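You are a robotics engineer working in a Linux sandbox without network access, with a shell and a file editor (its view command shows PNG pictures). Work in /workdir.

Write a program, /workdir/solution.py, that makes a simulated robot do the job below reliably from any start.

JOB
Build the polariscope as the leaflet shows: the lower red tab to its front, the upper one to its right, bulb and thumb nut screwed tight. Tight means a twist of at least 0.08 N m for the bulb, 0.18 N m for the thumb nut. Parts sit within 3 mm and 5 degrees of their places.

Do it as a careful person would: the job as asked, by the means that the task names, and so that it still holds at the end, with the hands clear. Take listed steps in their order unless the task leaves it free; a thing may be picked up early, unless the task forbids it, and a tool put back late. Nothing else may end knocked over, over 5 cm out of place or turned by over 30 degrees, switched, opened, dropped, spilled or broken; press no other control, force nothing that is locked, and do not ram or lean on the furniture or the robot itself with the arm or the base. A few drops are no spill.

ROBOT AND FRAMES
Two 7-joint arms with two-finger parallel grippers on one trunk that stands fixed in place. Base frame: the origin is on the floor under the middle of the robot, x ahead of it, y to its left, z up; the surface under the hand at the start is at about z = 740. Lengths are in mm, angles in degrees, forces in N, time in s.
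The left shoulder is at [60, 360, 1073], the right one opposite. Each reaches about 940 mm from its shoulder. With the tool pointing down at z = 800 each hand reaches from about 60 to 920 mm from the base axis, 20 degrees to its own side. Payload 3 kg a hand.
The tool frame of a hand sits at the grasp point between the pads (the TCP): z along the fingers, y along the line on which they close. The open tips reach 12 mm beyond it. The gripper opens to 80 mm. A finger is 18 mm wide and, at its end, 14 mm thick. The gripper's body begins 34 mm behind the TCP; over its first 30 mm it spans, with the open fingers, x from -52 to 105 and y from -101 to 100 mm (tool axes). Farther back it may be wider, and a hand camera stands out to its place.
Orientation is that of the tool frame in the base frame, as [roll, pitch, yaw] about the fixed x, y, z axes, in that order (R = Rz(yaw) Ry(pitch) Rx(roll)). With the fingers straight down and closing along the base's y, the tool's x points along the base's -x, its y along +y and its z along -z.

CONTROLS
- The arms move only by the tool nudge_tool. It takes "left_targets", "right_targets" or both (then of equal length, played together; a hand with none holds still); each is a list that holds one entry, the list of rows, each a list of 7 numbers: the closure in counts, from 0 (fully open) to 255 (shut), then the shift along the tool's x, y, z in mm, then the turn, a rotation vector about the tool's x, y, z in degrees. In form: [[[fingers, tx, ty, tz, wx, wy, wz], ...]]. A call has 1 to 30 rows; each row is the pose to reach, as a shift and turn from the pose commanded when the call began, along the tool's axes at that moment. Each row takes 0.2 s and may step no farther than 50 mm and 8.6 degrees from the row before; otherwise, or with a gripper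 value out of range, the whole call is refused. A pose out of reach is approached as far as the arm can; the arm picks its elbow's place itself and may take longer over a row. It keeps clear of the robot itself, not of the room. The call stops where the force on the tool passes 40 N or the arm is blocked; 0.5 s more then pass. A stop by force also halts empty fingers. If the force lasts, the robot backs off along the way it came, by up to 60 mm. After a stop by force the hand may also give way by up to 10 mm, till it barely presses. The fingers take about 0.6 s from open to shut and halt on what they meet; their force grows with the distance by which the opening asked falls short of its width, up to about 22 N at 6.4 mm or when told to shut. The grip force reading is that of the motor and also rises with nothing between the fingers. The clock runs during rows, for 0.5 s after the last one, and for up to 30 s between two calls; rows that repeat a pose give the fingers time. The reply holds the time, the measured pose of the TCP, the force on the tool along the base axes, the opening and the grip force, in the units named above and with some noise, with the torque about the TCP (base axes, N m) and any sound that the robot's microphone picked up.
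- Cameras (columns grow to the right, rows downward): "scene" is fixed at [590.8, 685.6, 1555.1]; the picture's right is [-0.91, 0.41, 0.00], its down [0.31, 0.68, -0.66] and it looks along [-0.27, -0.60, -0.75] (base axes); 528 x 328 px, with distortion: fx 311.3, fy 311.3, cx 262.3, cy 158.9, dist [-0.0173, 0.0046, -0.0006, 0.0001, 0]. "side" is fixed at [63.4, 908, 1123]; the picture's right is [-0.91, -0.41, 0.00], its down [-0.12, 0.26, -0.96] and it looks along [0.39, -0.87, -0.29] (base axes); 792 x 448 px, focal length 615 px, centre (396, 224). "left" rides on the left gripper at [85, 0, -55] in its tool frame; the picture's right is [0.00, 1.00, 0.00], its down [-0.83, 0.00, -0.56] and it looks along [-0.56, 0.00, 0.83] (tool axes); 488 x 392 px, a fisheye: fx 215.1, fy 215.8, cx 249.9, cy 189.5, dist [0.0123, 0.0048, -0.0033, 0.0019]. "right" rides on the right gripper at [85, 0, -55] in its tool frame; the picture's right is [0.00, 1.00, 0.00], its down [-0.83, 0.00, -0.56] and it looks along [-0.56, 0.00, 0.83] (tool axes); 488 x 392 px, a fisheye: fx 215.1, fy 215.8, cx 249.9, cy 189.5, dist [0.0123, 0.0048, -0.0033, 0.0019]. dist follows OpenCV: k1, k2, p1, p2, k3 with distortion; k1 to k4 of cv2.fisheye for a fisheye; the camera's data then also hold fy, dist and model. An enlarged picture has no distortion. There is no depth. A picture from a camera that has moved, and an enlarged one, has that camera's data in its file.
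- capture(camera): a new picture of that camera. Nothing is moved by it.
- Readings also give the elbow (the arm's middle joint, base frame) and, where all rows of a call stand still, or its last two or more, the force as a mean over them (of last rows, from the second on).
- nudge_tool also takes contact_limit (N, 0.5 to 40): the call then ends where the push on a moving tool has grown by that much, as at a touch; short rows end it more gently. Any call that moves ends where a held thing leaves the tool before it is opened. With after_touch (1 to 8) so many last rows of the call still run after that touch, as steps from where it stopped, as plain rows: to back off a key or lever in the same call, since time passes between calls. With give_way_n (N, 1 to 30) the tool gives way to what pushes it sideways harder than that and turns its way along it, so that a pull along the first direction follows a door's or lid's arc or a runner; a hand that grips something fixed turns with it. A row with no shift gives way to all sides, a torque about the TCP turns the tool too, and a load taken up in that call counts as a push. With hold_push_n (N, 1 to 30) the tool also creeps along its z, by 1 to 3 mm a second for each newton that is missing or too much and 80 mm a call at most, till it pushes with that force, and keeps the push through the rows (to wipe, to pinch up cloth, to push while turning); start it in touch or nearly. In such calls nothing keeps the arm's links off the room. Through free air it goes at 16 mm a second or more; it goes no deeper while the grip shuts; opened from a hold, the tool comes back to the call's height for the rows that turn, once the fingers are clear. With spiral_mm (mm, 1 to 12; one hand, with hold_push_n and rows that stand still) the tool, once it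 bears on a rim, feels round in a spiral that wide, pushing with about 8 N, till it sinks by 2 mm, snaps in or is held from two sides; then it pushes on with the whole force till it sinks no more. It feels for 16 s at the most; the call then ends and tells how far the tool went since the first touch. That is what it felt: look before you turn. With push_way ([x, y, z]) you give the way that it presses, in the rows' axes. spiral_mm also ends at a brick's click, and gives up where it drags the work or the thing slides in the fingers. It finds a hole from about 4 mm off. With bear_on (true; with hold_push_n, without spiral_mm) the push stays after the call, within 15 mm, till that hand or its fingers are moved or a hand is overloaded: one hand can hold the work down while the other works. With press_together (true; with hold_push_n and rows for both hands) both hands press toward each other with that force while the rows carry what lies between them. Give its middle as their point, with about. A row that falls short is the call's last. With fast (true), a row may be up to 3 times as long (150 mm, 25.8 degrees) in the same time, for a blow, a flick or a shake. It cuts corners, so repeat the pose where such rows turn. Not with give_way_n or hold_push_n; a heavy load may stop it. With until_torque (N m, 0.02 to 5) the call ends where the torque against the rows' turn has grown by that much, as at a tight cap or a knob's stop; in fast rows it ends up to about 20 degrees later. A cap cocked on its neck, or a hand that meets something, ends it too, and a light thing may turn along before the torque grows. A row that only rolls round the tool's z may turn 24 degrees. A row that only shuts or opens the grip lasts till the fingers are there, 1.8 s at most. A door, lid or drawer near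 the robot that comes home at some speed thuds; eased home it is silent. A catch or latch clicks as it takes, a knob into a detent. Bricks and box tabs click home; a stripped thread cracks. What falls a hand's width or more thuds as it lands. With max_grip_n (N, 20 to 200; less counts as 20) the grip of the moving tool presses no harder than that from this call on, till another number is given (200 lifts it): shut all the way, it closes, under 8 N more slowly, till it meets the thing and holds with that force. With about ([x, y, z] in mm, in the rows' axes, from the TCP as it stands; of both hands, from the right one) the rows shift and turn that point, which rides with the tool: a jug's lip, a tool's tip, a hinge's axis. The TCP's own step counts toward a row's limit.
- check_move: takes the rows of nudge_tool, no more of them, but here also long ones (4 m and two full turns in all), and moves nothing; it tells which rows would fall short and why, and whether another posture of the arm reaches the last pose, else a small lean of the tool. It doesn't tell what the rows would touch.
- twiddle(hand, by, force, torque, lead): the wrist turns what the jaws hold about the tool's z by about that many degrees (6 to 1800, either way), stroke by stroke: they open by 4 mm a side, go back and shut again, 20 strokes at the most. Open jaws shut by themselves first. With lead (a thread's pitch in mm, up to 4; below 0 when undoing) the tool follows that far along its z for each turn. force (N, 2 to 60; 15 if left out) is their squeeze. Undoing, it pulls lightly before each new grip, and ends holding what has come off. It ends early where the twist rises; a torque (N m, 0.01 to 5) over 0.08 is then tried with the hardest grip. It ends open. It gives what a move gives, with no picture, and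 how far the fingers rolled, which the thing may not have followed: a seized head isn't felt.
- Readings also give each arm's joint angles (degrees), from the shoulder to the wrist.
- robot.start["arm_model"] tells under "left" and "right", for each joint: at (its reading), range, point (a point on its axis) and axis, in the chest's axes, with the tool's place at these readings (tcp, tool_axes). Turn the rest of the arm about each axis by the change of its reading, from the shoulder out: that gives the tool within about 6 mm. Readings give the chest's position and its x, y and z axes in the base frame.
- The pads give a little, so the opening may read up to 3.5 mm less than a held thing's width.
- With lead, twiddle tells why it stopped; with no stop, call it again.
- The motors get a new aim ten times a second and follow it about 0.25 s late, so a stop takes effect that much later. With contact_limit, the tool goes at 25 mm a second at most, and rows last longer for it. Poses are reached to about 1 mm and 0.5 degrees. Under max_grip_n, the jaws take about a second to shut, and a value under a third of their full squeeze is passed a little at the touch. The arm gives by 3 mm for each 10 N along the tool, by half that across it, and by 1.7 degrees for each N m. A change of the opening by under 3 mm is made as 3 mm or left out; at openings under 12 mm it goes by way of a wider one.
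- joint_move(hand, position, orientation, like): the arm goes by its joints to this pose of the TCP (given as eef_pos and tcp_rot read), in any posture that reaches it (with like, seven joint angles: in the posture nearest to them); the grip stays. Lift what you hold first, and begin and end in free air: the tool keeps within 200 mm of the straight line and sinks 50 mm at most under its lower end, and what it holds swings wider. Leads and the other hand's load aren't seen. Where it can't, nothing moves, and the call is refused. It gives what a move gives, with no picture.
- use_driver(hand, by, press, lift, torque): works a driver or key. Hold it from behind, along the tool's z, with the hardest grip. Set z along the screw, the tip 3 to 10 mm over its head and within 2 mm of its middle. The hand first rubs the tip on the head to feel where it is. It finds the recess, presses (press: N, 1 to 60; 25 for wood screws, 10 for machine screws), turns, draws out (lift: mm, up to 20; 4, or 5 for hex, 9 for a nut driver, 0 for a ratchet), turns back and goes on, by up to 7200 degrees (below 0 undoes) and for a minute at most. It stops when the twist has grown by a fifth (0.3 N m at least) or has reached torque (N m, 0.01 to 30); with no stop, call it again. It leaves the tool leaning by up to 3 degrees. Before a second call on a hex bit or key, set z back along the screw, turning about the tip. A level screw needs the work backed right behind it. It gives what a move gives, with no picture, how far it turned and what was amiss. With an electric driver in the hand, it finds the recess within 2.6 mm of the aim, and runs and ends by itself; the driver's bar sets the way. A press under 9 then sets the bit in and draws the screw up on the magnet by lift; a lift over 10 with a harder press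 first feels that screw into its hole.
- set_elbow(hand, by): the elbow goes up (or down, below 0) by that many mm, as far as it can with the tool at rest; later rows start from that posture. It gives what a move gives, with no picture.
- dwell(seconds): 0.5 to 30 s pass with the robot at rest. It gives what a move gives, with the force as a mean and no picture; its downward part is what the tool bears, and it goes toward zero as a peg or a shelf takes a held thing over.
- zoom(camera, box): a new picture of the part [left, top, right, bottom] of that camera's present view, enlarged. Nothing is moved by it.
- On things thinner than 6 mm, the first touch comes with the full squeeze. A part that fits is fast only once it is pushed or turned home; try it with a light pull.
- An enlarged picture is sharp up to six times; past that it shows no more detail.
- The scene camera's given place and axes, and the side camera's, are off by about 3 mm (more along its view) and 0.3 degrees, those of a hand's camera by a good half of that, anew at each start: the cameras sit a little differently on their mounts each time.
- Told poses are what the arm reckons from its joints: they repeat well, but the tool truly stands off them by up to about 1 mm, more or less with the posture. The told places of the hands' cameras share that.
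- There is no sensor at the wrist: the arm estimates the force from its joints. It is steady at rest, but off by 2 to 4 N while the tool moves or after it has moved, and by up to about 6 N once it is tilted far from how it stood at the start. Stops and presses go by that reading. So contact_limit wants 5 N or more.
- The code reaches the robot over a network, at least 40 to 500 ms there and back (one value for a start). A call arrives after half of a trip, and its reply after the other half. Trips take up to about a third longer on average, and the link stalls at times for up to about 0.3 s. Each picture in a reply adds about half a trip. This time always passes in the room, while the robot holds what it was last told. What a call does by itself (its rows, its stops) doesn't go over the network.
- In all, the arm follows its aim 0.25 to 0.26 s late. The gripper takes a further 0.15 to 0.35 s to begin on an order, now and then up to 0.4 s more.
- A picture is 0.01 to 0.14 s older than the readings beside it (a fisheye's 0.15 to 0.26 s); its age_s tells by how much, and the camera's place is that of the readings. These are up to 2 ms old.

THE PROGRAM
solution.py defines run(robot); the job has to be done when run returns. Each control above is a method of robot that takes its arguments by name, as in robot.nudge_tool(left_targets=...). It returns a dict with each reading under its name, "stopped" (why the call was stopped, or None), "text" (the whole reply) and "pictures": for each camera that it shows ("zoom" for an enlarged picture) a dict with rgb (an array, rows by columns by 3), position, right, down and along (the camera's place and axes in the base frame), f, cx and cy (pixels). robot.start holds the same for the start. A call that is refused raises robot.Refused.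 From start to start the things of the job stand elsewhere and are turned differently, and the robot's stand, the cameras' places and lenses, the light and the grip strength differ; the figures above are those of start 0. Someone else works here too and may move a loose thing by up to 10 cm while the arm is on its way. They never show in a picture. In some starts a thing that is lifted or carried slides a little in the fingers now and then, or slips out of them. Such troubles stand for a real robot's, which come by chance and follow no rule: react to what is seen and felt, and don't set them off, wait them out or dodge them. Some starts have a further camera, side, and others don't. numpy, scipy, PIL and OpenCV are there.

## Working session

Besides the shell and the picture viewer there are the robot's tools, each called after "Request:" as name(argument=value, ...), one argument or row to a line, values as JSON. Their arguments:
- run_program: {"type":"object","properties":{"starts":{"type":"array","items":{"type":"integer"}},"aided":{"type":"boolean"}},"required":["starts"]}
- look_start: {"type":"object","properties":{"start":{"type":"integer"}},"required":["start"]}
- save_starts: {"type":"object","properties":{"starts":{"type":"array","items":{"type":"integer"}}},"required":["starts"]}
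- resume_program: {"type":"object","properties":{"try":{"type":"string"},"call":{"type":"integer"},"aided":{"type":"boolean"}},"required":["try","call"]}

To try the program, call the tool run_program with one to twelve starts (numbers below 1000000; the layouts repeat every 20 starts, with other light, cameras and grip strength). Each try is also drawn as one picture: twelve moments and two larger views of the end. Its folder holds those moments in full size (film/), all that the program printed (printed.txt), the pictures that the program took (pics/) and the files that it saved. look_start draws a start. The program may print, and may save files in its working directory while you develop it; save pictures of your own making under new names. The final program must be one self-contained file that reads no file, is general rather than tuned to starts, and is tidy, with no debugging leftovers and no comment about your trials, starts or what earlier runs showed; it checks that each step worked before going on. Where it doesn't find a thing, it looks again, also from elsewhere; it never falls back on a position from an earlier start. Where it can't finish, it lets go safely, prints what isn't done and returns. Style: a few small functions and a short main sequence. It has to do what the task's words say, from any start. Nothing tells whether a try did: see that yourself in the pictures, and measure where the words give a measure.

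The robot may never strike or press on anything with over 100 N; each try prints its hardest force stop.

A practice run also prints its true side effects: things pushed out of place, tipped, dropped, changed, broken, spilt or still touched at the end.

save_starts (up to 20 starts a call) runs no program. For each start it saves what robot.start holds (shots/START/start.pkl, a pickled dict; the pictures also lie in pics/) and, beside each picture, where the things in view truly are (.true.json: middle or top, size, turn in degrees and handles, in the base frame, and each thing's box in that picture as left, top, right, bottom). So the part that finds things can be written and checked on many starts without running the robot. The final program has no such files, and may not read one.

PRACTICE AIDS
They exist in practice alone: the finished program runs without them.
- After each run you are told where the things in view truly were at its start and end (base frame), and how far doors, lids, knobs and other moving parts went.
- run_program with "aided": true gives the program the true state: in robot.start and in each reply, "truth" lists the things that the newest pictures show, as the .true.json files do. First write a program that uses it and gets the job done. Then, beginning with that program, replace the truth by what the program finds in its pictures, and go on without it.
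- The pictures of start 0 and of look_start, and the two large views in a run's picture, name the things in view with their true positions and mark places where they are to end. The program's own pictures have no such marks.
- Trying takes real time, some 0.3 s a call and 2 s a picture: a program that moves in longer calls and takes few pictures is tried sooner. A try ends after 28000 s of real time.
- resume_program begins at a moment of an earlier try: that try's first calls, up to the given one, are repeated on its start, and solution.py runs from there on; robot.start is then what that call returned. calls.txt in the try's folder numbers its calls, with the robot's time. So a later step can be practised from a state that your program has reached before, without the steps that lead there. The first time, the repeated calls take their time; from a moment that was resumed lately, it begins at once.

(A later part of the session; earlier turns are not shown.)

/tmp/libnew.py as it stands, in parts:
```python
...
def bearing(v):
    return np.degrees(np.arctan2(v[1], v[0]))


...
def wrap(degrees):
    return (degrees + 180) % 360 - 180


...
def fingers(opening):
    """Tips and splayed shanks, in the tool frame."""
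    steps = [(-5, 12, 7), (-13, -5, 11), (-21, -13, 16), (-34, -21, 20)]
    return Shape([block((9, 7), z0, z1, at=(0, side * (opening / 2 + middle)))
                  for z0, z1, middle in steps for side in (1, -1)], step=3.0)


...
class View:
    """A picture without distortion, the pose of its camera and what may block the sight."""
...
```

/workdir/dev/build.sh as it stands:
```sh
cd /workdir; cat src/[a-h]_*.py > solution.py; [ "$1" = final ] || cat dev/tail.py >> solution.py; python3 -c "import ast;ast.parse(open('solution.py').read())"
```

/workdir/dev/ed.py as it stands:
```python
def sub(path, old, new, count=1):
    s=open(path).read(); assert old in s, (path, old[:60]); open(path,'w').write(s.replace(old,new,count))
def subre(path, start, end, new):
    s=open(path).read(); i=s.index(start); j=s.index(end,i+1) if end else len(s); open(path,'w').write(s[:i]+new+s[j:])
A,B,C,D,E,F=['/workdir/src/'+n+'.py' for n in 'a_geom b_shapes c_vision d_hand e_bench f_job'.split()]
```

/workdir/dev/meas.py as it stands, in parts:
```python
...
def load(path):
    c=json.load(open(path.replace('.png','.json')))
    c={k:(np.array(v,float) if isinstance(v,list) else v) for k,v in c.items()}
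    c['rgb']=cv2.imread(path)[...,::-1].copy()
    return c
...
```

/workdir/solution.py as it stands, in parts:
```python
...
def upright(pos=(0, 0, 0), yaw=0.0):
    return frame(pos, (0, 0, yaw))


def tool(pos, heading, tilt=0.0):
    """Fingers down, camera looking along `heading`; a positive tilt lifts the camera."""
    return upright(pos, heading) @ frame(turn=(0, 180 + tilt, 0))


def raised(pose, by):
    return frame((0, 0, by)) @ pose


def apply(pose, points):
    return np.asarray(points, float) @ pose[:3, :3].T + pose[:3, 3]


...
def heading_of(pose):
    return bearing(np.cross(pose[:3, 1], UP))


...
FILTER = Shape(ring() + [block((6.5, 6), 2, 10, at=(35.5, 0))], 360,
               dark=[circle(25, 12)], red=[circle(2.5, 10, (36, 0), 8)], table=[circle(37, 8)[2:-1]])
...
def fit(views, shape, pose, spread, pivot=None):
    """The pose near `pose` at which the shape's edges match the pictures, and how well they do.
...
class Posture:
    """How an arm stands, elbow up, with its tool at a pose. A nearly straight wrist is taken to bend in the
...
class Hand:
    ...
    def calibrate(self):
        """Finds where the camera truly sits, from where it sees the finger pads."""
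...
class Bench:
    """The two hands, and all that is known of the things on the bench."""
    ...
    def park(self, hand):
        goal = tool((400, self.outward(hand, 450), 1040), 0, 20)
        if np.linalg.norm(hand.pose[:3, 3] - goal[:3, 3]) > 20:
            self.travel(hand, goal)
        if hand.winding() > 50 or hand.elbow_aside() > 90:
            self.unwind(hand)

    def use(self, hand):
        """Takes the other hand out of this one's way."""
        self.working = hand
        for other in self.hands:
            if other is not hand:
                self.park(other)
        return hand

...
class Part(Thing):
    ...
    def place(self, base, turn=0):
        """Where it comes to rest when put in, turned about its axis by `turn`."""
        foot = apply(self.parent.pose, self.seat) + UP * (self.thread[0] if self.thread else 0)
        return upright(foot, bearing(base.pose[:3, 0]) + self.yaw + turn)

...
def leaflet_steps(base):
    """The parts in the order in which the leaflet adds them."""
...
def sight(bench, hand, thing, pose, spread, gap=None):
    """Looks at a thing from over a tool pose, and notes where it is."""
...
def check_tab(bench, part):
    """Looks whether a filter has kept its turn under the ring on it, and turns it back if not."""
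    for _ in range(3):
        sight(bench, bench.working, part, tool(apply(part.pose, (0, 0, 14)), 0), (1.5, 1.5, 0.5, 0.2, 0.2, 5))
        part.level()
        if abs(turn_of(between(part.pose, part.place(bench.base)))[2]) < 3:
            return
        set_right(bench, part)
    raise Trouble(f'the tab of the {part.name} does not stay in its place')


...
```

View /workdir/pics/s246.png

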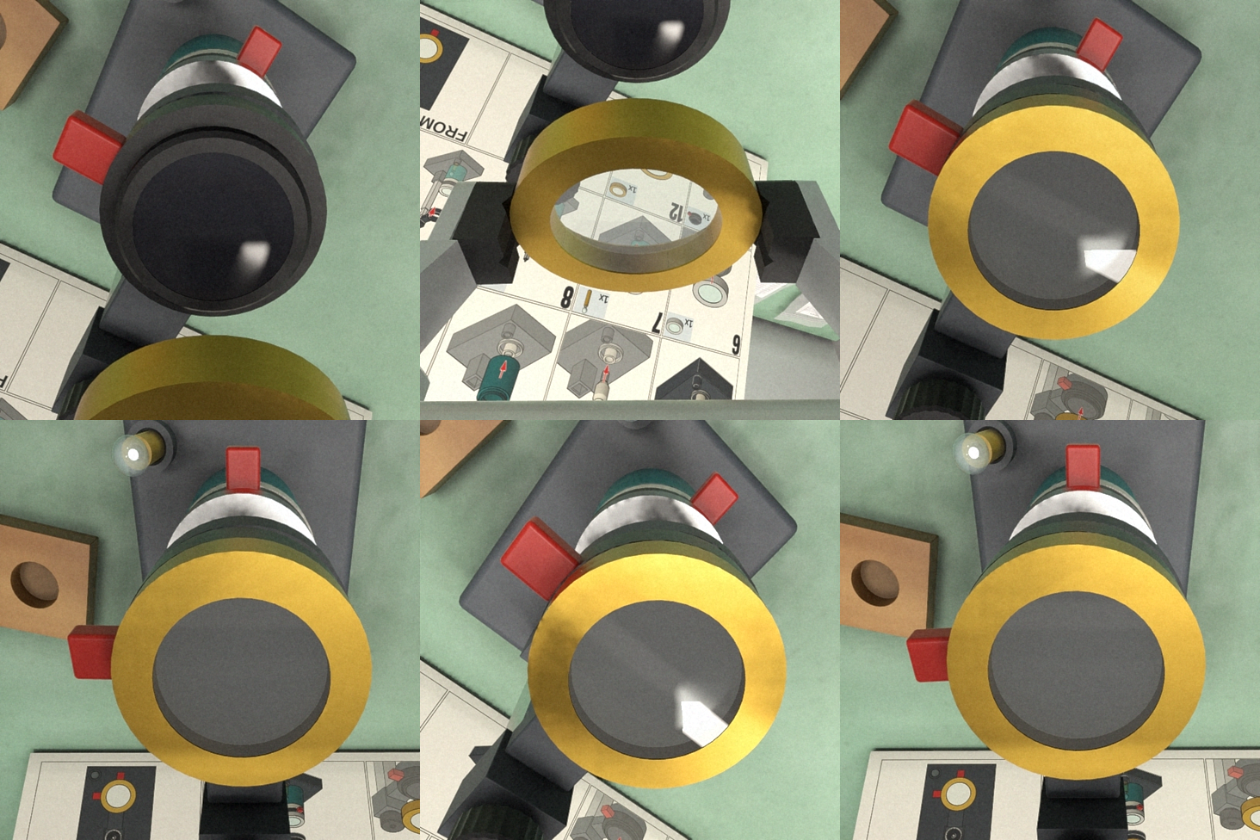

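```bash
cd /workdir; cat src/c_vision.py | sed -n 1,140p; grep -n "^FILTER" -B12 -A8 src/b_shapes.py | cut -c1-140
```

```text
# ---------------------------------------------------------------- seeing

def unblocked(eye, points, blockers):
    """Which of the points show from `eye` past these shapes, each given with its pose."""
    rays = points[:, None] + unit(eye - points)[:, None] * np.geomspace(0.6, 140, 56)[:, None]
    seen = np.ones(len(points), bool)
    for shape, pose in blockers:
        seen[seen] = ~shape.contains(apply(np.linalg.inv(pose), rays[seen])).any(1)
    return seen


class View:
    """A picture without distortion, the pose of its camera and what may block the sight."""

    def __init__(self, picture, camera, blockers=()):
        self.rgb, self.camera, self.blockers = picture['rgb'], camera, list(blockers)
        self.focal, self.centre = picture['f'], np.array([picture['cx'], picture['cy']])
        self.size = np.array(self.rgb.shape[1::-1])
        self.tones = cv2.GaussianBlur(16 * np.sqrt(self.rgb.astype(np.float32) + 8), (0, 0), 0.8)
        dx, dy = (cv2.Sobel(self.tones, -1, *order) / 8 for order in ((1, 0), (0, 1)))
        xx, xy, yy = (dx * dx).sum(-1), (dx * dy).sum(-1), (dy * dy).sum(-1)
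        self.grain = cv2.GaussianBlur(np.dstack([xx - yy, 2 * xy]) / (xx + yy + 16)[..., None], (0, 0), 1.2)

    def project(self, points):
        local = (points - self.camera[:3, 3]) @ self.camera[:3, :3]
        return self.centre + self.focal * local[..., :2] / np.maximum(local[..., 2:], 1)

    def shows(self, pixels, border=4):
        return ((pixels > border) & (pixels < self.size - 1 - border)).all(-1)

    def pick(self, image, points):
        """The values of an image of this view at these points; 0 outside the picture."""
        pixels = self.project(points)
        cells = np.clip(np.rint(pixels), 0, self.size - 1).astype(np.int32)
        values = image[cells[..., 1], cells[..., 0]]
        values[~self.shows(pixels, 0)] = 0
        return values

    def visible_edges(self, shape, pose):
        """Those edge points of the shape that show, and their normals in the picture."""
        edges = shape.edges(between(pose, self.camera)[:3, 3])
        points = apply(pose, edges[:, :3])
        pixels = self.project(points)
        normals = unit(self.project(apply(pose, edges[:, :3] + 0.1 * edges[:, 3:])) - pixels)[:, ::-1] * (1, -1)
        seen = self.shows(pixels) & unblocked(self.camera[:3, 3], points, [(shape, pose)] + self.blockers)
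        return edges[seen, :3], normals[seen]

    def nearest_edges(self, pixels, normals, reach):
        """How far along each normal the picture has an edge, and how strong that is."""
        steps = np.arange(-reach - 1, reach + 1.01, 0.5)
        across = pixels[:, None] + steps[:, None] * normals[:, None]
        sideways = (normals[:, ::-1] * (1, -1))[:, None]
        profile = np.mean([cv2.remap(self.tones, (across + k * sideways).astype(np.float32), None, cv2.INTER_LINEAR,
                                     borderMode=cv2.BORDER_REPLICATE) for k in (-2, -1, 0, 1, 2)], 0)
        slope = np.linalg.norm(profile[:, 2:] - profile[:, :-2], axis=-1)
        before, here, after = slope[:, :-2], slope[:, 1:-1], slope[:, 2:]
        merit = np.minimum(here, 20) * np.exp(-1.4 * (steps[2:-2] / reach) ** 2) * (here >= np.maximum(before, after))
        best = np.arange(len(pixels)), merit.argmax(1)
        shift = 0.25 * (before - after)[best] / np.minimum((before - 2 * here + after)[best], -1e-6)
        return steps[2:-2][best[1]] + np.clip(shift, -0.25, 0.25), here[best] * (merit[best] > 0)


def displaced(pivot, changes):
    """Motions by each change (a shift and a turn) in the frame of `pivot`."""
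    motions = np.tile(np.eye(4), (len(changes), 1, 1))
    motions[:, :3, :3] = Rotation.from_rotvec(np.radians(changes[:, 3:])).as_matrix()
    motions[:, :3, 3] = changes[:, :3]
    return pivot @ motions @ np.linalg.inv(pivot)


def placed(poses, points):
    return points @ poses[:, :3, :3].transpose(0, 2, 1) + poses[:, None, :3, 3]


def likely_changes(views, shape, pose, pivot, spread, count=3):
    """Of many random changes to the pose, a few distinct ones that lay its edges along the pictures'."""
    edges = [view.visible_edges(shape, pose) for view in views]
    draws = np.random.default_rng(0).normal(size=(2500, 6)) * np.linspace(0, 1.5, 2500)[:, None] ** 0.5
    poses = displaced(pivot, draws * spread) @ pose
    merit = np.zeros(len(draws))
    for view, (points, normals) in zip(views, edges):
        points, normals = points[::2], normals[::2]
        doubled = np.c_[normals[:, 0] ** 2 - normals[:, 1] ** 2, 2 * normals[:, 0] * normals[:, 1]]
        merit += (view.pick(view.grain, placed(poses, points)) * doubled).sum((1, 2))
    probes = views[0].project(placed(poses, shape.skin[::len(shape.skin) // 12 + 1]))
    chosen = []
    for _ in range(count):
        best = merit.argmax()
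        chosen.append(draws[best] * spread)
        merit[np.linalg.norm(probes - probes[best], axis=-1).mean(1) < 3] = -np.inf
    return chosen


def refine(views, shape, pose, pivot, spread, change):
    """Least squares on the edges. Gives the change to the pose and the share of edges found."""
    support, stiffness = 0.0, 2 / spread ** 2
    for reach in (5, 4, 3, 2, 2):
        poses = displaced(pivot, change + np.vstack([np.zeros(6), 0.01 * np.eye(6)])) @ pose
        if reach in (5, 3):
            edges = [view.visible_edges(shape, poses[0]) for view in views]
        rows = []
        for view, (points, normals) in zip(views, edges):
            if len(points):
                pixels = view.project(placed(poses, points))
                slopes = 100 * ((pixels[1:] - pixels[0]) * normals).sum(-1).T
                rows.append(np.c_[slopes, np.transpose(view.nearest_edges(pixels[0], normals, reach))])
        if sum(map(len, rows)) < 20:
            return change, 0.0
        rows = np.vstack(rows)
        slopes, gaps, strength = rows[:, :6], rows[:, 6], rows[:, 7]
        step = np.zeros(6)
        for _ in range(4):
            miss = gaps - slopes @ step
            weight = (strength > 2.5) * np.minimum(strength, 15) / 15 / (1 + (miss / (0.25 * reach)) ** 2)
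            step = np.linalg.solve(slopes.T @ (slopes * weight[:, None]) + np.diag(stiffness),
                                   slopes.T @ (weight * gaps) - stiffness * change)
        change = change + step
        support = np.mean(np.clip((strength - 1.5) / 3, 0, 1) * np.exp(-0.5 * ((gaps - slopes @ step) / 0.8) ** 2))
    return change, support


def fit(views, shape, pose, spread, pivot=None):
    """The pose near `pose` at which the shape's edges match the pictures, and how well they do.
    `spread` is the doubt in shift and turn along the axes of `pivot`."""
    pivot = frame(pose[:3, 3]) if pivot is None else pivot
    spread = np.maximum(spread, 0.01)
    tries = [refine(views, shape, pose, pivot, spread, change)
             for change in likely_changes(views, shape, pose, pivot, spread)]
    change, support = max(tries, key=lambda t: t[1] - 0.002 * np.sum((t[0] / spread) ** 2))
    return displaced(pivot, change[None])[0] @ pose, support


def fit_freely(views, shape, pose):
    """The same for a shape that may lean any way."""
    for scale in (1, 0.6, 0.3):
        pose, support = fit(views, shape, pose, np.full(6, 4 * scale), frame(apply(pose, shape.skin.mean(0))))
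    return pose, support

150-              Solid(12.1, 39.5, 48, LAMP_AXIS, lines=[8.6]), Solid(10.5, 34, 50, ROD_HOLDER, lines=[7.5]),
151-              block(16, 34, 70, at=COLUMN_SOCKET, lines=[10.4])], 360,
152-             dark=[border((70, 50), 30), circle(16, 36, LAMP_AXIS, 6)], table=[border((92, 72), 17)],
153-             pale=[circle(21.5, 39.5, LAMP_AXIS, 10), circle(10.3, 48, LAMP_AXIS, 8)])
154-RACK = Shape([block((30, 95), 0, 21)], 180,
155-             wood=[border((24, 89), 20, 6)], table=[border((40, 105), 10, 6)])
156-BULB = Shape([Solid(5.5, 0, 2, taper=-1.5, shows='foot'), Solid(7, 2, 18, shows='sides'),
157-              Solid(7, 18, 26, taper=-6, shows='sides'), Solid(13, 26, 44, shows='sides'),
158-              Solid(13, 44, 50, taper=3, shows='sides top'), Solid(10, 50, 52, taper=6, shows='')],
159-             white=[circle(8, 32, count=4), circle(8, 46, count=4), line((0, 0, 24), (0, 0, 48), 4)])
160-HOUSING = Shape(ring(56), teal=[circle(26, 56), circle(22, 61)], table=[circle(37, 58)])
161-DIFFUSER = Shape(ring(), pale=[circle(25, 12), circle(12, 17, count=12)], table=[circle(37, 8)])
162:FILTER = Shape(ring() + [block((6.5, 6), 2, 10, at=(35.5, 0))], 360,
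163-               dark=[circle(25, 12)], red=[circle(2.5, 10, (36, 0), 8)], table=[circle(37, 8)[2:-1]])
164-STAGE = Shape(FLAT_RING, pale=[circle(24.5, 12)], glass=[circle(14, 10, count=12)], table=[circle(36, 6)])
165-MAGNIFIER = Shape(FLAT_RING, yellow=[circle(24.5, 12)], table=[circle(36, 6)])
166-ROD = Shape([Solid(6, 0, 46), Solid(2.5, 46, 52, shows=''), Ball(7, 59)],
167-            yellow=[line((0, 0, 18), (0, 0, 42))])
168-COLUMN = Shape([block(9, 0, 142), block(6, 142, 166), block(6, 166, 167, taper=1, shows='top'),
169-                Solid(3, 167, 172.5, shows='sides'),
170-                Solid(3, 172.5, 174, taper=1, shows='top')], 90,
```

```bash
cd /workdir; cat > dev/tabs.py <<'E'
import pickle,glob,sys,numpy as np
sys.path.insert(0,'/tmp')
from libnew import *
TRUE={195:(-90,-1),215:(-90,0),183:(-89,0),185:(-90,0),182:(-91,-1),184:(-90,0),186:(-90,0),187:(-90,0),188:(-91,0),189:(-91,-1),190:(-89,0),191:(-90,-1),
192:(-90,0),193:(-90,0),194:(-90,0),196:(-90,-2),197:(-90,0),198:(-91,-2),199:(-89,0),200:(-90,-2),201:(-91,0),203:(-90,0),205:(-89,2),235:(-90,-1)}
def cases():
    for d in sorted(glob.glob('runs/07[67]*/log.pkl')):
        k=int(d[:-8].split('start')[1]); L=pickle.load(open(d,'rb'))
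        for low in (1,0):
            F=[e for e in L if e['kind']=='fit' and e['shape']=='FILTER' and tuple(e['spread'])==(1.5,1.5,0.5,0.2,0.2,5) and (e['after'][2,3]<900)==low]
            base=[e for e in L if e['kind']=='fit' and e['shape']=='BASE' and e['n']<F[-1]['n']][-1]['after']
            yield k,low,F,base,TRUE[k][1-low]+90*low
if __name__=='__main__':
    for k,low,F,base,true in cases():
        print(k,'low' if low else 'up ','true',true,'base %.1f'%bearing(base[:3,0]),' '.join('[before %.1f -> %.1f s%.2f d%s]'%(wrap(bearing(e['before'][:3,0])-(180 if low else -90)),wrap(bearing(e['after'][:3,0])-(180 if low else -90)),e['support'],(e['after']-e['before'])[:3,3].round(1)) for e in F))
E
python3 dev/tabs.py | sort -k2,2 -s
```

```text
182 low true -1 base 0.2 [before -0.6 -> -0.2 s0.74 d[ 0.2  0.4 -0.2]]
183 low true 1 base 0.1 [before 0.6 -> 0.6 s0.70 d[0.3 0.2 0.1]]
184 low true 0 base 0.3 [before -0.2 -> 0.2 s0.59 d[-0.3  0.3 -0.1]]
185 low true 0 base -0.5 [before 0.0 -> 0.2 s0.74 d[-0.1  0.4 -0.1]]
186 low true 0 base 0.1 [before 0.2 -> 0.6 s0.68 d[0.2 0.4 0.1]]
187 low true 0 base 0.1 [before -0.3 -> -0.5 s0.76 d[-0.2  0.2 -0.2]]
188 low true -1 base 0.0 [before -0.6 -> -0.8 s0.73 d[-0.5 -0.1 -0.1]]
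189 low true -1 base -0.4 [before -1.0 -> -0.9 s0.63 d[-0.   0.3  0.1]]
190 low true 1 base 0.2 [before 0.9 -> 0.8 s0.71 d[-0.  -0.1 -0.1]]
191 low true 0 base -0.2 [before 0.1 -> 0.1 s0.63 d[-0.4  0.1  0. ]]
195 low true 0 base -0.2 [before -0.3 -> -0.3 s0.68 d[ 0.  -0.2  0.1]]
215 low true 0 base -0.0 [before -0.0 -> -0.0 s0.69 d[ 0.   0.6 -0.1]]
192 low true 0 base -0.4 [before -0.5 -> -0.4 s0.70 d[ 0.7 -0.2 -0. ]]
193 low true 0 base -0.2 [before -0.7 -> -0.7 s0.69 d[ 0.1 -0.4 -0. ]]
194 low true 0 base -0.1 [before 1.4 -> -0.3 s0.71 d[0.9 1.2 0.1]]
196 low true 0 base -0.1 [before 4.7 -> 4.8 s0.71 d[-0.3 -0.5 -0.1]] [before -0.2 -> -0.5 s0.74 d[ 0.4 -0.1 -0.1]]
197 low true 0 base -0.0 [before -1.2 -> 0.8 s0.60 d[-0.6  0.6  0.1]]
198 low true -1 base -0.3 [before -0.7 -> -0.3 s0.58 d[-0.3  0.4 -0. ]]
199 low true 1 base 0.2 [before 0.7 -> 0.8 s0.74 d[ 0.5  0.4 -0.1]]
200 low true 0 base 0.2 [before -0.5 -> 0.3 s0.65 d[0.7 0.4 0. ]]
201 low true -1 base 0.1 [before -0.7 -> -1.0 s0.61 d[ 0.  -1.  -0.1]]
203 low true 0 base 0.1 [before 0.2 -> 0.2 s0.69 d[ 0.2 -0.4  0. ]]
205 low true 1 base 0.2 [before 0.9 -> 0.9 s0.76 d[ 0.3  1.2 -0. ]]
235 low true 0 base -0.0 [before 0.3 -> 0.2 s0.71 d[ 0.2 -0.6  0.1]]
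182 up  true -1 base -0.0 [before -0.6 -> 0.1 s0.64 d[ 0.2  0.3 -0.3]]
183 up  true 0 base -0.0 [before 0.3 -> 1.6 s0.74 d[ 0.3  0.4 -0.1]]
184 up  true 0 base 0.2 [before -0.1 -> 1.1 s0.74 d[ 0.2 -0.4 -0.1]]
185 up  true 0 base -0.4 [before -0.1 -> 1.5 s0.69 d[-0.3  0.2  0.1]]
186 up  true 0 base -0.0 [before -0.6 -> 1.1 s0.70 d[-0.3  0.5 -0.1]]
187 up  true 0 base -0.1 [before -0.3 -> 1.1 s0.80 d[-0.   0.1 -0.1]]
188 up  true 0 base 0.2 [before -0.1 -> 1.5 s0.62 d[-0.   0.3 -0.4]]
189 up  true -1 base -0.4 [before -0.9 -> 1.5 s0.66 d[-0.7  0.4 -0.4]]
190 up  true 0 base 0.0 [before -0.6 -> 0.9 s0.62 d[ 0.3 -0.3 -0. ]]
191 up  true -1 base 0.0 [before -0.4 -> 0.0 s0.66 d[ 1.  -0.1 -0.2]]
195 up  true -1 base -0.2 [before -0.7 -> 0.4 s0.77 d[ 0.4 -1.  -0.1]]
215 up  true 0 base 0.1 [before 1.2 -> 1.6 s0.73 d[ 0.5  0.3 -0. ]]
192 up  true 0 base -0.4 [before -0.2 -> 1.4 s0.71 d[ 0.1 -0.5 -0.2]]
193 up  true 0 base 0.2 [before 0.1 -> 2.0 s0.71 d[ 0.4 -0.7 -0. ]]
194 up  true 0 base 0.0 [before 0.0 -> 1.5 s0.72 d[-0.2  0.1 -0.1]]
196 up  true -2 base -0.2 [before -2.4 -> -0.7 s0.76 d[ 0.  -0.2 -0.1]]
197 up  true 0 base -0.0 [before -2.8 -> -5.9 s0.65 d[2.7 0.6 0.1]] [before -0.1 -> 1.2 s0.80 d[-0.3  0.5 -0.3]]
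198 up  true -2 base -0.3 [before -2.7 -> -0.5 s0.66 d[-1.4  1.1 -0.4]]
199 up  true 0 base 0.2 [before -0.1 -> 0.8 s0.76 d[ 0.7  0.3 -0.5]]
200 up  true -2 base -0.1 [before -2.3 -> -0.5 s0.71 d[-0.   0.9  0.2]]
201 up  true 0 base 0.2 [before -0.4 -> -2.4 s0.63 d[ 2.6  0.8 -0.1]]
203 up  true 0 base -0.1 [before -0.3 -> 1.1 s0.72 d[0.2 0.7 0. ]]
205 up  true 2 base 0.2 [before 1.4 -> 3.2 s0.75 d[-0.1  0.3 -0.1]]
235 up  true -1 base -0.2 [before -0.1 -> 0.1 s0.74 d[ 0.2 -0.3 -0.3]]
```

```bash
cd /workdir/dev; python3 - <<'E'
from ed import *
sub(F,'''    """Looks whether a filter has kept its turn under the ring on it, and turns it back if not."""
    for _ in range(3):
        sight(bench, bench.working, part, tool(apply(part.pose, (0, 0, 14)), 0), (1.5, 1.5, 0.5, 0.2, 0.2, 5))
''','''    """Looks along a filter's tab whether it has kept its turn under the ring on it, and turns it back if not."""
    ways = [part.place(bench.base) @ tool((0, 0, 14), heading) for heading in (0, 180)]
    for _ in range(3):
        over = min(ways, key=lambda way: abs(Posture(bench.working.side, way).roll))
        sight(bench, bench.working, part, over, (1.5, 1.5, 0.5, 0.2, 0.2, 5))
''')
E
cd /workdir; tail -qn1 runs/077_start201/calls.txt runs/077_start205/calls.txt runs/077_start200/calls.txt; sh dev/build.sh; cat >> solution.py <<'E'

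def _run(robot):
    robot.start = dict(robot.start, pictures={s: robot.capture(camera=s)['pictures'][s] for s in ('left', 'right')})
    bench = Bench(robot); parts = leaflet_steps(bench.base); bench.things += parts
    t = robot.start['time']; bx, by, lx, ly = (620, 20, 856, 67) if t < 775 else (570, -30, 844, -113) if t < 800 else (470, -30, 710, -149) if t < 850 else (470, -30, 735, 9)
    bench.base.pose = upright((bx, by, 740), 0); bench.leaflet.pose = upright((lx, ly, 740), 0)
    for p in parts: p.pose = raised(p.place(bench.base), -p.thread[0] if p.thread else 0); p.fixed = p.parent.fixed = True
    part = parts[9]
    for hand in bench.hands:
        hand.calibrate(); bench.use(hand); out = []
        ways = [part.place(bench.base) @ tool((0, 0, 14), heading) for heading in (0, 180)]
        over = min(ways, key=lambda way: abs(Posture(hand.side, way).roll))
        for pose in (tool(over[:3, 3], 0), over):
            part.pose = part.place(bench.base); sight(bench, hand, part, pose, (1.5, 1.5, 0.5, 0.2, 0.2, 5))
            view = bench.view(hand, part, apply(part.pose, part.shape.skin), 10); rng = np.random.default_rng(0)
            ys = [wrap(bearing(fit([view], FILTER, part.place(bench.base) @ upright((*rng.normal(size=2), 0), 2 * rng.normal()), (1.5, 1.5, 0.5, 0.2, 0.2, 5))[0][:3, 0]) + 90) for _ in range(8)]
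            print(hand.side, 'heading %.0f' % heading_of(pose), np.round(sorted(ys), 1))
        bench.park(hand)
E
```

```text
362 841.8 s nudge_tool
338 787.5 s nudge_tool
323 864.5 s nudge_tool
```

Request:
resume_program(
  try="078_start246",
  call=307,
)

```text
start 246: the program ran to its end; ended at 827 s after 27 calls; force stops 0; side effects: none; picture: runs/080_start246/film.png
truly, at the start (base frame, mm): lamp housing middle [660.0, 167.0, 771.0], turned -17.0 degrees; diffuser ring middle [669.0, 258.0, 749.0], turned -161.0 degrees; polarising filter middle [508.0, 163.0, 749.0], turned -108.0 degrees; stage ring middle [550.0, 306.0, 746.0], turned -87.0 degrees; conoscope rod middle [601.0, -224.0, 779.0], turned -103.0 degrees; square column middle [629.0, -102.0, 833.0], turned -103.0 degrees; filter arm middle [702.0, 360.0, 753.0], turned 74.0 degrees; polarising filter middle [417.0, -39.0, 749.0], turned -141.0 degrees; magnifier ring middle [734.0, -253.0, 746.0], turned -28.0 degrees; bulb middle [614.0, -166.0, 772.0], turned -103.0 degrees; thumb nut middle [483.0, -360.0, 748.0], turned 137.0 degrees; parts rack middle [614.0, -166.0, 750.0], turned -103.0 degrees; polariscope base middle [620.0, 20.0, 775.0], turned -90.0 degrees; leaflet middle [856.0, 67.0, 873.0], turned -90.0 degrees
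truly, at the end (base frame, mm): lamp housing middle [595.0, 20.0, 805.0], turned -32.0 degrees; diffuser ring middle [595.0, 20.0, 839.0], turned -176.0 degrees; polarising filter middle [594.0, 11.0, 936.0], turned 3.0 degrees; stage ring middle [595.0, 19.0, 860.0], turned -117.0 degrees; conoscope rod middle [558.0, -23.0, 807.0], turned -60.0 degrees; square column middle [664.0, 19.0, 861.0], turned -90.0 degrees; filter arm middle [621.0, 19.0, 929.0], turned -90.0 degrees; polarising filter middle [589.0, 19.0, 851.0], turned -90.0 degrees; magnifier ring middle [593.0, 18.0, 945.0], turned -9.0 degrees; bulb middle [595.0, 20.0, 801.0], turned 6.0 degrees; thumb nut middle [663.0, 19.0, 950.0], turned -24.0 degrees; parts rack middle [614.0, -166.0, 750.0], turned -103.0 degrees
left heading 0 [2.2 3.9 4.  4.  4.  4.  4.  4.9]
left heading -90 [-2.5  0.4  0.9  2.1  2.1  2.1  2.1  2.2]
right heading 0 [2.2 2.3 2.3 3.9 3.9 3.9 3.9 3.9]
right heading 90 [2.7 2.7 2.7 2.7 2.7 2.8 4.4 4.4]
```

Request:
resume_program(
  try="077_start201",
  call=362,
)

```text
start 201: the program ran to its end; ended at 902 s after 27 calls; force stops 0; side effects: none; picture: runs/081_start201/film.png
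truly, at the start (base frame, mm): lamp housing middle [507.0, 83.0, 771.0], turned -178.0 degrees; diffuser ring middle [633.0, 203.0, 749.0], turned 134.0 degrees; polarising filter middle [391.0, 125.0, 749.0], turned -14.0 degrees; stage ring middle [289.0, 95.0, 746.0], turned -126.0 degrees; conoscope rod middle [524.0, -345.0, 779.0], turned -98.0 degrees; square column middle [541.0, -221.0, 833.0], turned -98.0 degrees; filter arm middle [408.0, 295.0, 753.0], turned -109.0 degrees; polarising filter middle [326.0, -212.0, 749.0], turned -4.0 degrees; magnifier ring middle [293.0, -23.0, 746.0], turned -103.0 degrees; bulb middle [440.0, -168.0, 753.0], turned 116.0 degrees; thumb nut middle [414.0, -250.0, 748.0], turned -125.0 degrees; leaflet middle [710.0, -149.0, 873.0], turned -94.0 degrees; parts rack middle [532.0, -285.0, 750.0], turned -98.0 degrees; sample bag middle [792.0, 365.0, 750.0], turned -96.0 degrees; polariscope base middle [470.0, -30.0, 775.0], turned -90.0 degrees
truly, at the end (base frame, mm): lamp housing middle [444.0, -31.0, 805.0], turned -103.0 degrees; diffuser ring middle [444.0, -31.0, 839.0], turned 104.0 degrees; polarising filter middle [438.0, -31.0, 851.0], turned -91.0 degrees; stage ring middle [444.0, -31.0, 860.0], turned -141.0 degrees; conoscope rod middle [407.0, -73.0, 807.0], turned -75.0 degrees; square column middle [514.0, -30.0, 861.0], turned -90.0 degrees; filter arm middle [471.0, -31.0, 928.0], turned -90.0 degrees; polarising filter middle [444.0, -37.0, 936.0], turned 0.0 degrees; magnifier ring middle [444.0, -31.0, 945.0], turned -102.0 degrees; bulb middle [445.0, -30.0, 801.0], turned -32.0 degrees; thumb nut middle [513.0, -30.0, 950.0], turned 0.0 degrees; parts rack middle [532.0, -285.0, 750.0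], turned -98.0 degrees; leaflet middle [710.0, -149.0, 873.0], turned -94.0 degrees
left heading 0 [1.1 1.1 1.1 1.1 1.1 1.2 1.2 1.2]
left heading -90 [-5.3 -0.8 -0.6 -0.5 -0.2  0.   1.7  3.2]
right heading 0 [-3.2 -3.2 -3.1 -3.1 -3.1 -3.1 -3.   0.5]
right heading 90 [-0.9  0.2  0.3  0.6  0.6  0.6  0.6  1.5]
```

Request:
resume_program(
  try="077_start200",
  call=323,
)

```text
start 200: the program ran to its end; ended at 927 s after 27 calls; force stops 0; side effects: none; picture: runs/082_start200/film.png
truly, at the start (base frame, mm): lamp housing middle [310.0, 74.0, 771.0], turned 14.0 degrees; diffuser ring middle [471.0, 254.0, 749.0], turned 77.0 degrees; polarising filter middle [549.0, 109.0, 749.0], turned 47.0 degrees; stage ring middle [358.0, 214.0, 746.0], turned -137.0 degrees; conoscope rod middle [516.0, -331.0, 779.0], turned -80.0 degrees; square column middle [495.0, -208.0, 833.0], turned -80.0 degrees; filter arm middle [459.0, 405.0, 753.0], turned -2.0 degrees; polarising filter middle [283.0, -36.0, 749.0], turned -179.0 degrees; magnifier ring middle [328.0, -325.0, 746.0], turned 165.0 degrees; bulb middle [399.0, -134.0, 753.0], turned 98.0 degrees; thumb nut middle [272.0, -220.0, 748.0], turned 24.0 degrees; parts rack middle [506.0, -272.0, 750.0], turned -80.0 degrees; leaflet middle [735.0, 9.0, 873.0], turned -89.0 degrees; polariscope base middle [470.0, -30.0, 775.0], turned -90.0 degrees; sample bag middle [792.0, 365.0, 750.0], turned -96.0 degrees
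truly, at the end (base frame, mm): lamp housing middle [444.0, -31.0, 805.0], turned -1.0 degrees; diffuser ring middle [444.0, -30.0, 839.0], turned 47.0 degrees; polarising filter middle [443.0, -36.0, 936.0], turned -2.0 degrees; stage ring middle [444.0, -30.0, 860.0], turned -152.0 degrees; conoscope rod middle [407.0, -74.0, 807.0], turned 16.0 degrees; square column middle [514.0, -30.0, 861.0], turned -90.0 degrees; filter arm middle [471.0, -30.0, 928.0], turned -90.0 degrees; polarising filter middle [437.0, -31.0, 851.0], turned -90.0 degrees; magnifier ring middle [443.0, -29.0, 946.0], turned -149.0 degrees; bulb middle [445.0, -31.0, 801.0], turned 5.0 degrees; thumb nut middle [513.0, -30.0, 950.0], turned -138.0 degrees; parts rack middle [506.0, -272.0, 750.0], turned -80.0 degrees
left heading 0 [-1.9 -0.6 -0.6 -0.5 -0.5 -0.5 -0.5 -0.5]
left heading -90 [-1.9 -1.8 -1.6 -1.6 -1.5 -1.4 -0.3  4.2]
right heading 0 [-5.2 -0.7 -0.7 -0.7 -0.7 -0.7 -0.7 -0.7]
right heading 90 [-2.3 -2.2 -2.2 -2.2 -2.2 -2.2 -2.2 -2.2]
```

```bash
cd /workdir; cat src/[a-f]_*.py > /tmp/libnew.py; cat > dev/tabs2.py <<'E'
import sys; sys.path.insert(0,'dev')
from tabs import *
import libnew
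def mkview(e):
    bl=[(getattr(libnew,s) if isinstance(s,str) else fingers(s),p) for s,p in e['blockers']]
    return View(dict(rgb=cv2.imdecode(e['jpg'],1),f=e['f'],cx=e['c'][0],cy=e['c'][1]),e['camera'],bl)
SP=(1.5,1.5,0.5,0.2,0.2,5)
def test(e,was,nom):
    v=mkview(e); R=[fit([v],FILTER,was@upright(yaw=t),SP) for t in range(-6,7,2)]
    y=np.array([wrap(bearing(p[:3,0])-nom) for p,_ in R]); s=np.array([x for _,x in R])
    return y[3],np.median(y),y[s.argmax()]
rng=np.random.default_rng(1)
for d,true in(('080_start246',3),('081_start201',0),('082_start200',-2)):
    L=pickle.load(open('runs/%s/log.pkl'%d,'rb')); F=[e for e in L if e['kind']=='fit' and e['shape']=='FILTER']
    for k,name in((9,'left along'),(27,'right along')):
        e=F[k]; E=np.array([test(e,e['before']@upright((*rng.normal(size=2)*.8,0),rng.normal()*1.5),-90) for _ in range(6)])-true
        print(d,name,'single/median/best: worst error',np.abs(E).max(0).round(1),'mean',E.mean(0).round(1))
E=np.array([np.array(test(F[-1],F[-1]['before']@upright((*rng.normal(size=2)*.8,0),rng.normal()*1.5),180))-true for k,low,F,base,true in cases() if low])
print('lower: worst',np.abs(E).max(0).round(1),'rms',np.sqrt((E**2).mean(0)).round(2))
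E
time python3 dev/tabs2.py
```

```text
080_start246 left along single/median/best: worst error [4.1 1.8 1.9] mean [-1.6 -1.1 -1. ]
080_start246 right along single/median/best: worst error [1.4 0.6 0.5] mean [ 0.  -0.1  0.1]
081_start201 left along single/median/best: worst error [0.9 0.7 7.4] mean [-0.6 -0.6  0.9]
081_start201 right along single/median/best: worst error [1.2 1.2 1.2] mean [0.5 0.4 0.4]
082_start200 left along single/median/best: worst error [8.3 8.3 8.4] mean [1.2 1.6 1.5]
082_start200 right along single/median/best: worst error [0.3 0.3 0.3] mean [-0.3 -0.3 -0.3]
lower: worst [0.8 1.  1.4] rms [0.41 0.45 0.49]
real	2m22.540s
user	2m14.057s
sys	0m1.066s
```

```bash
cd /workdir; ls; ls src dev; diff -r src /tmp/src_078; md5sum /tmp/final_078.py solution.py; cat dev/build.sh
```

```text
dev
pics
runs
shots
solution.py
src
start0
dev:
acc.py
acc2.py
aside.py
build.sh
bulbfit.py
centring.py
col.py
collect.py
cover.py
d1.py
d2.py
d3.py
d4.py
data.py
det.py
det2.py
det3.py
dim2.py
dimfit.py
ed.py
elbow.py
est_0.pkl
est_1.pkl
est_10.pkl
est_11.pkl
est_12.pkl
est_13.pkl
est_14.pkl
est_15.pkl
est_16.pkl
est_17.pkl
est_18.pkl
est_19.pkl
est_2.pkl
est_3.pkl
est_4.pkl
est_5.pkl
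est_6.pkl
est_7.pkl
est_8.pkl
est_9.pkl
exp1.py
exp2.py
final.py
fing.py
fing2.py
fing3.py
hist.py
layouts.py
lib0.py
limits.py
low.py
map.py
mc.py
mc2.py
mc3.py
mcshow.py
meas.py
moved.py
near.py
odd.py
plan.py
plan2.py
plan3.py
plan4.py
plan5.py
plan6.py
plan7.py
plan8.py
plan9.py
postures.py
probe2.py
prop.py
rel.py
res.py
resume.py
rnd.py
sheet.py
show.py
stats.py
strokes.py
sv.py
svall.py
svp.py
t1.py
tabs.py
tabs2.py
tail.py
vis.py
wall.py

src:
a_geom.py
b_shapes.py
c_vision.py
d_hand.py
e_bench.py
f_job.py
diff -r src/f_job.py /tmp/src_078/f_job.py
555,556c555
<     """Looks along a filter's tab whether it has kept its turn under the ring on it, and turns it back if not."""
<     ways = [part.place(bench.base) @ tool((0, 0, 14), heading) for heading in (0, 180)]
---
>     """Looks whether a filter has kept its turn under the ring on it, and turns it back if not."""
558,559c557
<         over = min(ways, key=lambda way: abs(Posture(bench.working.side, way).roll))
<         sight(bench, bench.working, part, over, (1.5, 1.5, 0.5, 0.2, 0.2, 5))
---
>         sight(bench, bench.working, part, tool(apply(part.pose, (0, 0, 14)), 0), (1.5, 1.5, 0.5, 0.2, 0.2, 5))
88c685017e26ecc656f7e3c7d7493ace  /tmp/final_078.py
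a8d8a2a2966a0c4ce0b33f9f136e7604  solution.py
cd /workdir; cat src/[a-h]_*.py > solution.py; [ "$1" = final ] || cat dev/tail.py >> solution.py; python3 -c "import ast;ast.parse(open('solution.py').read())"
```

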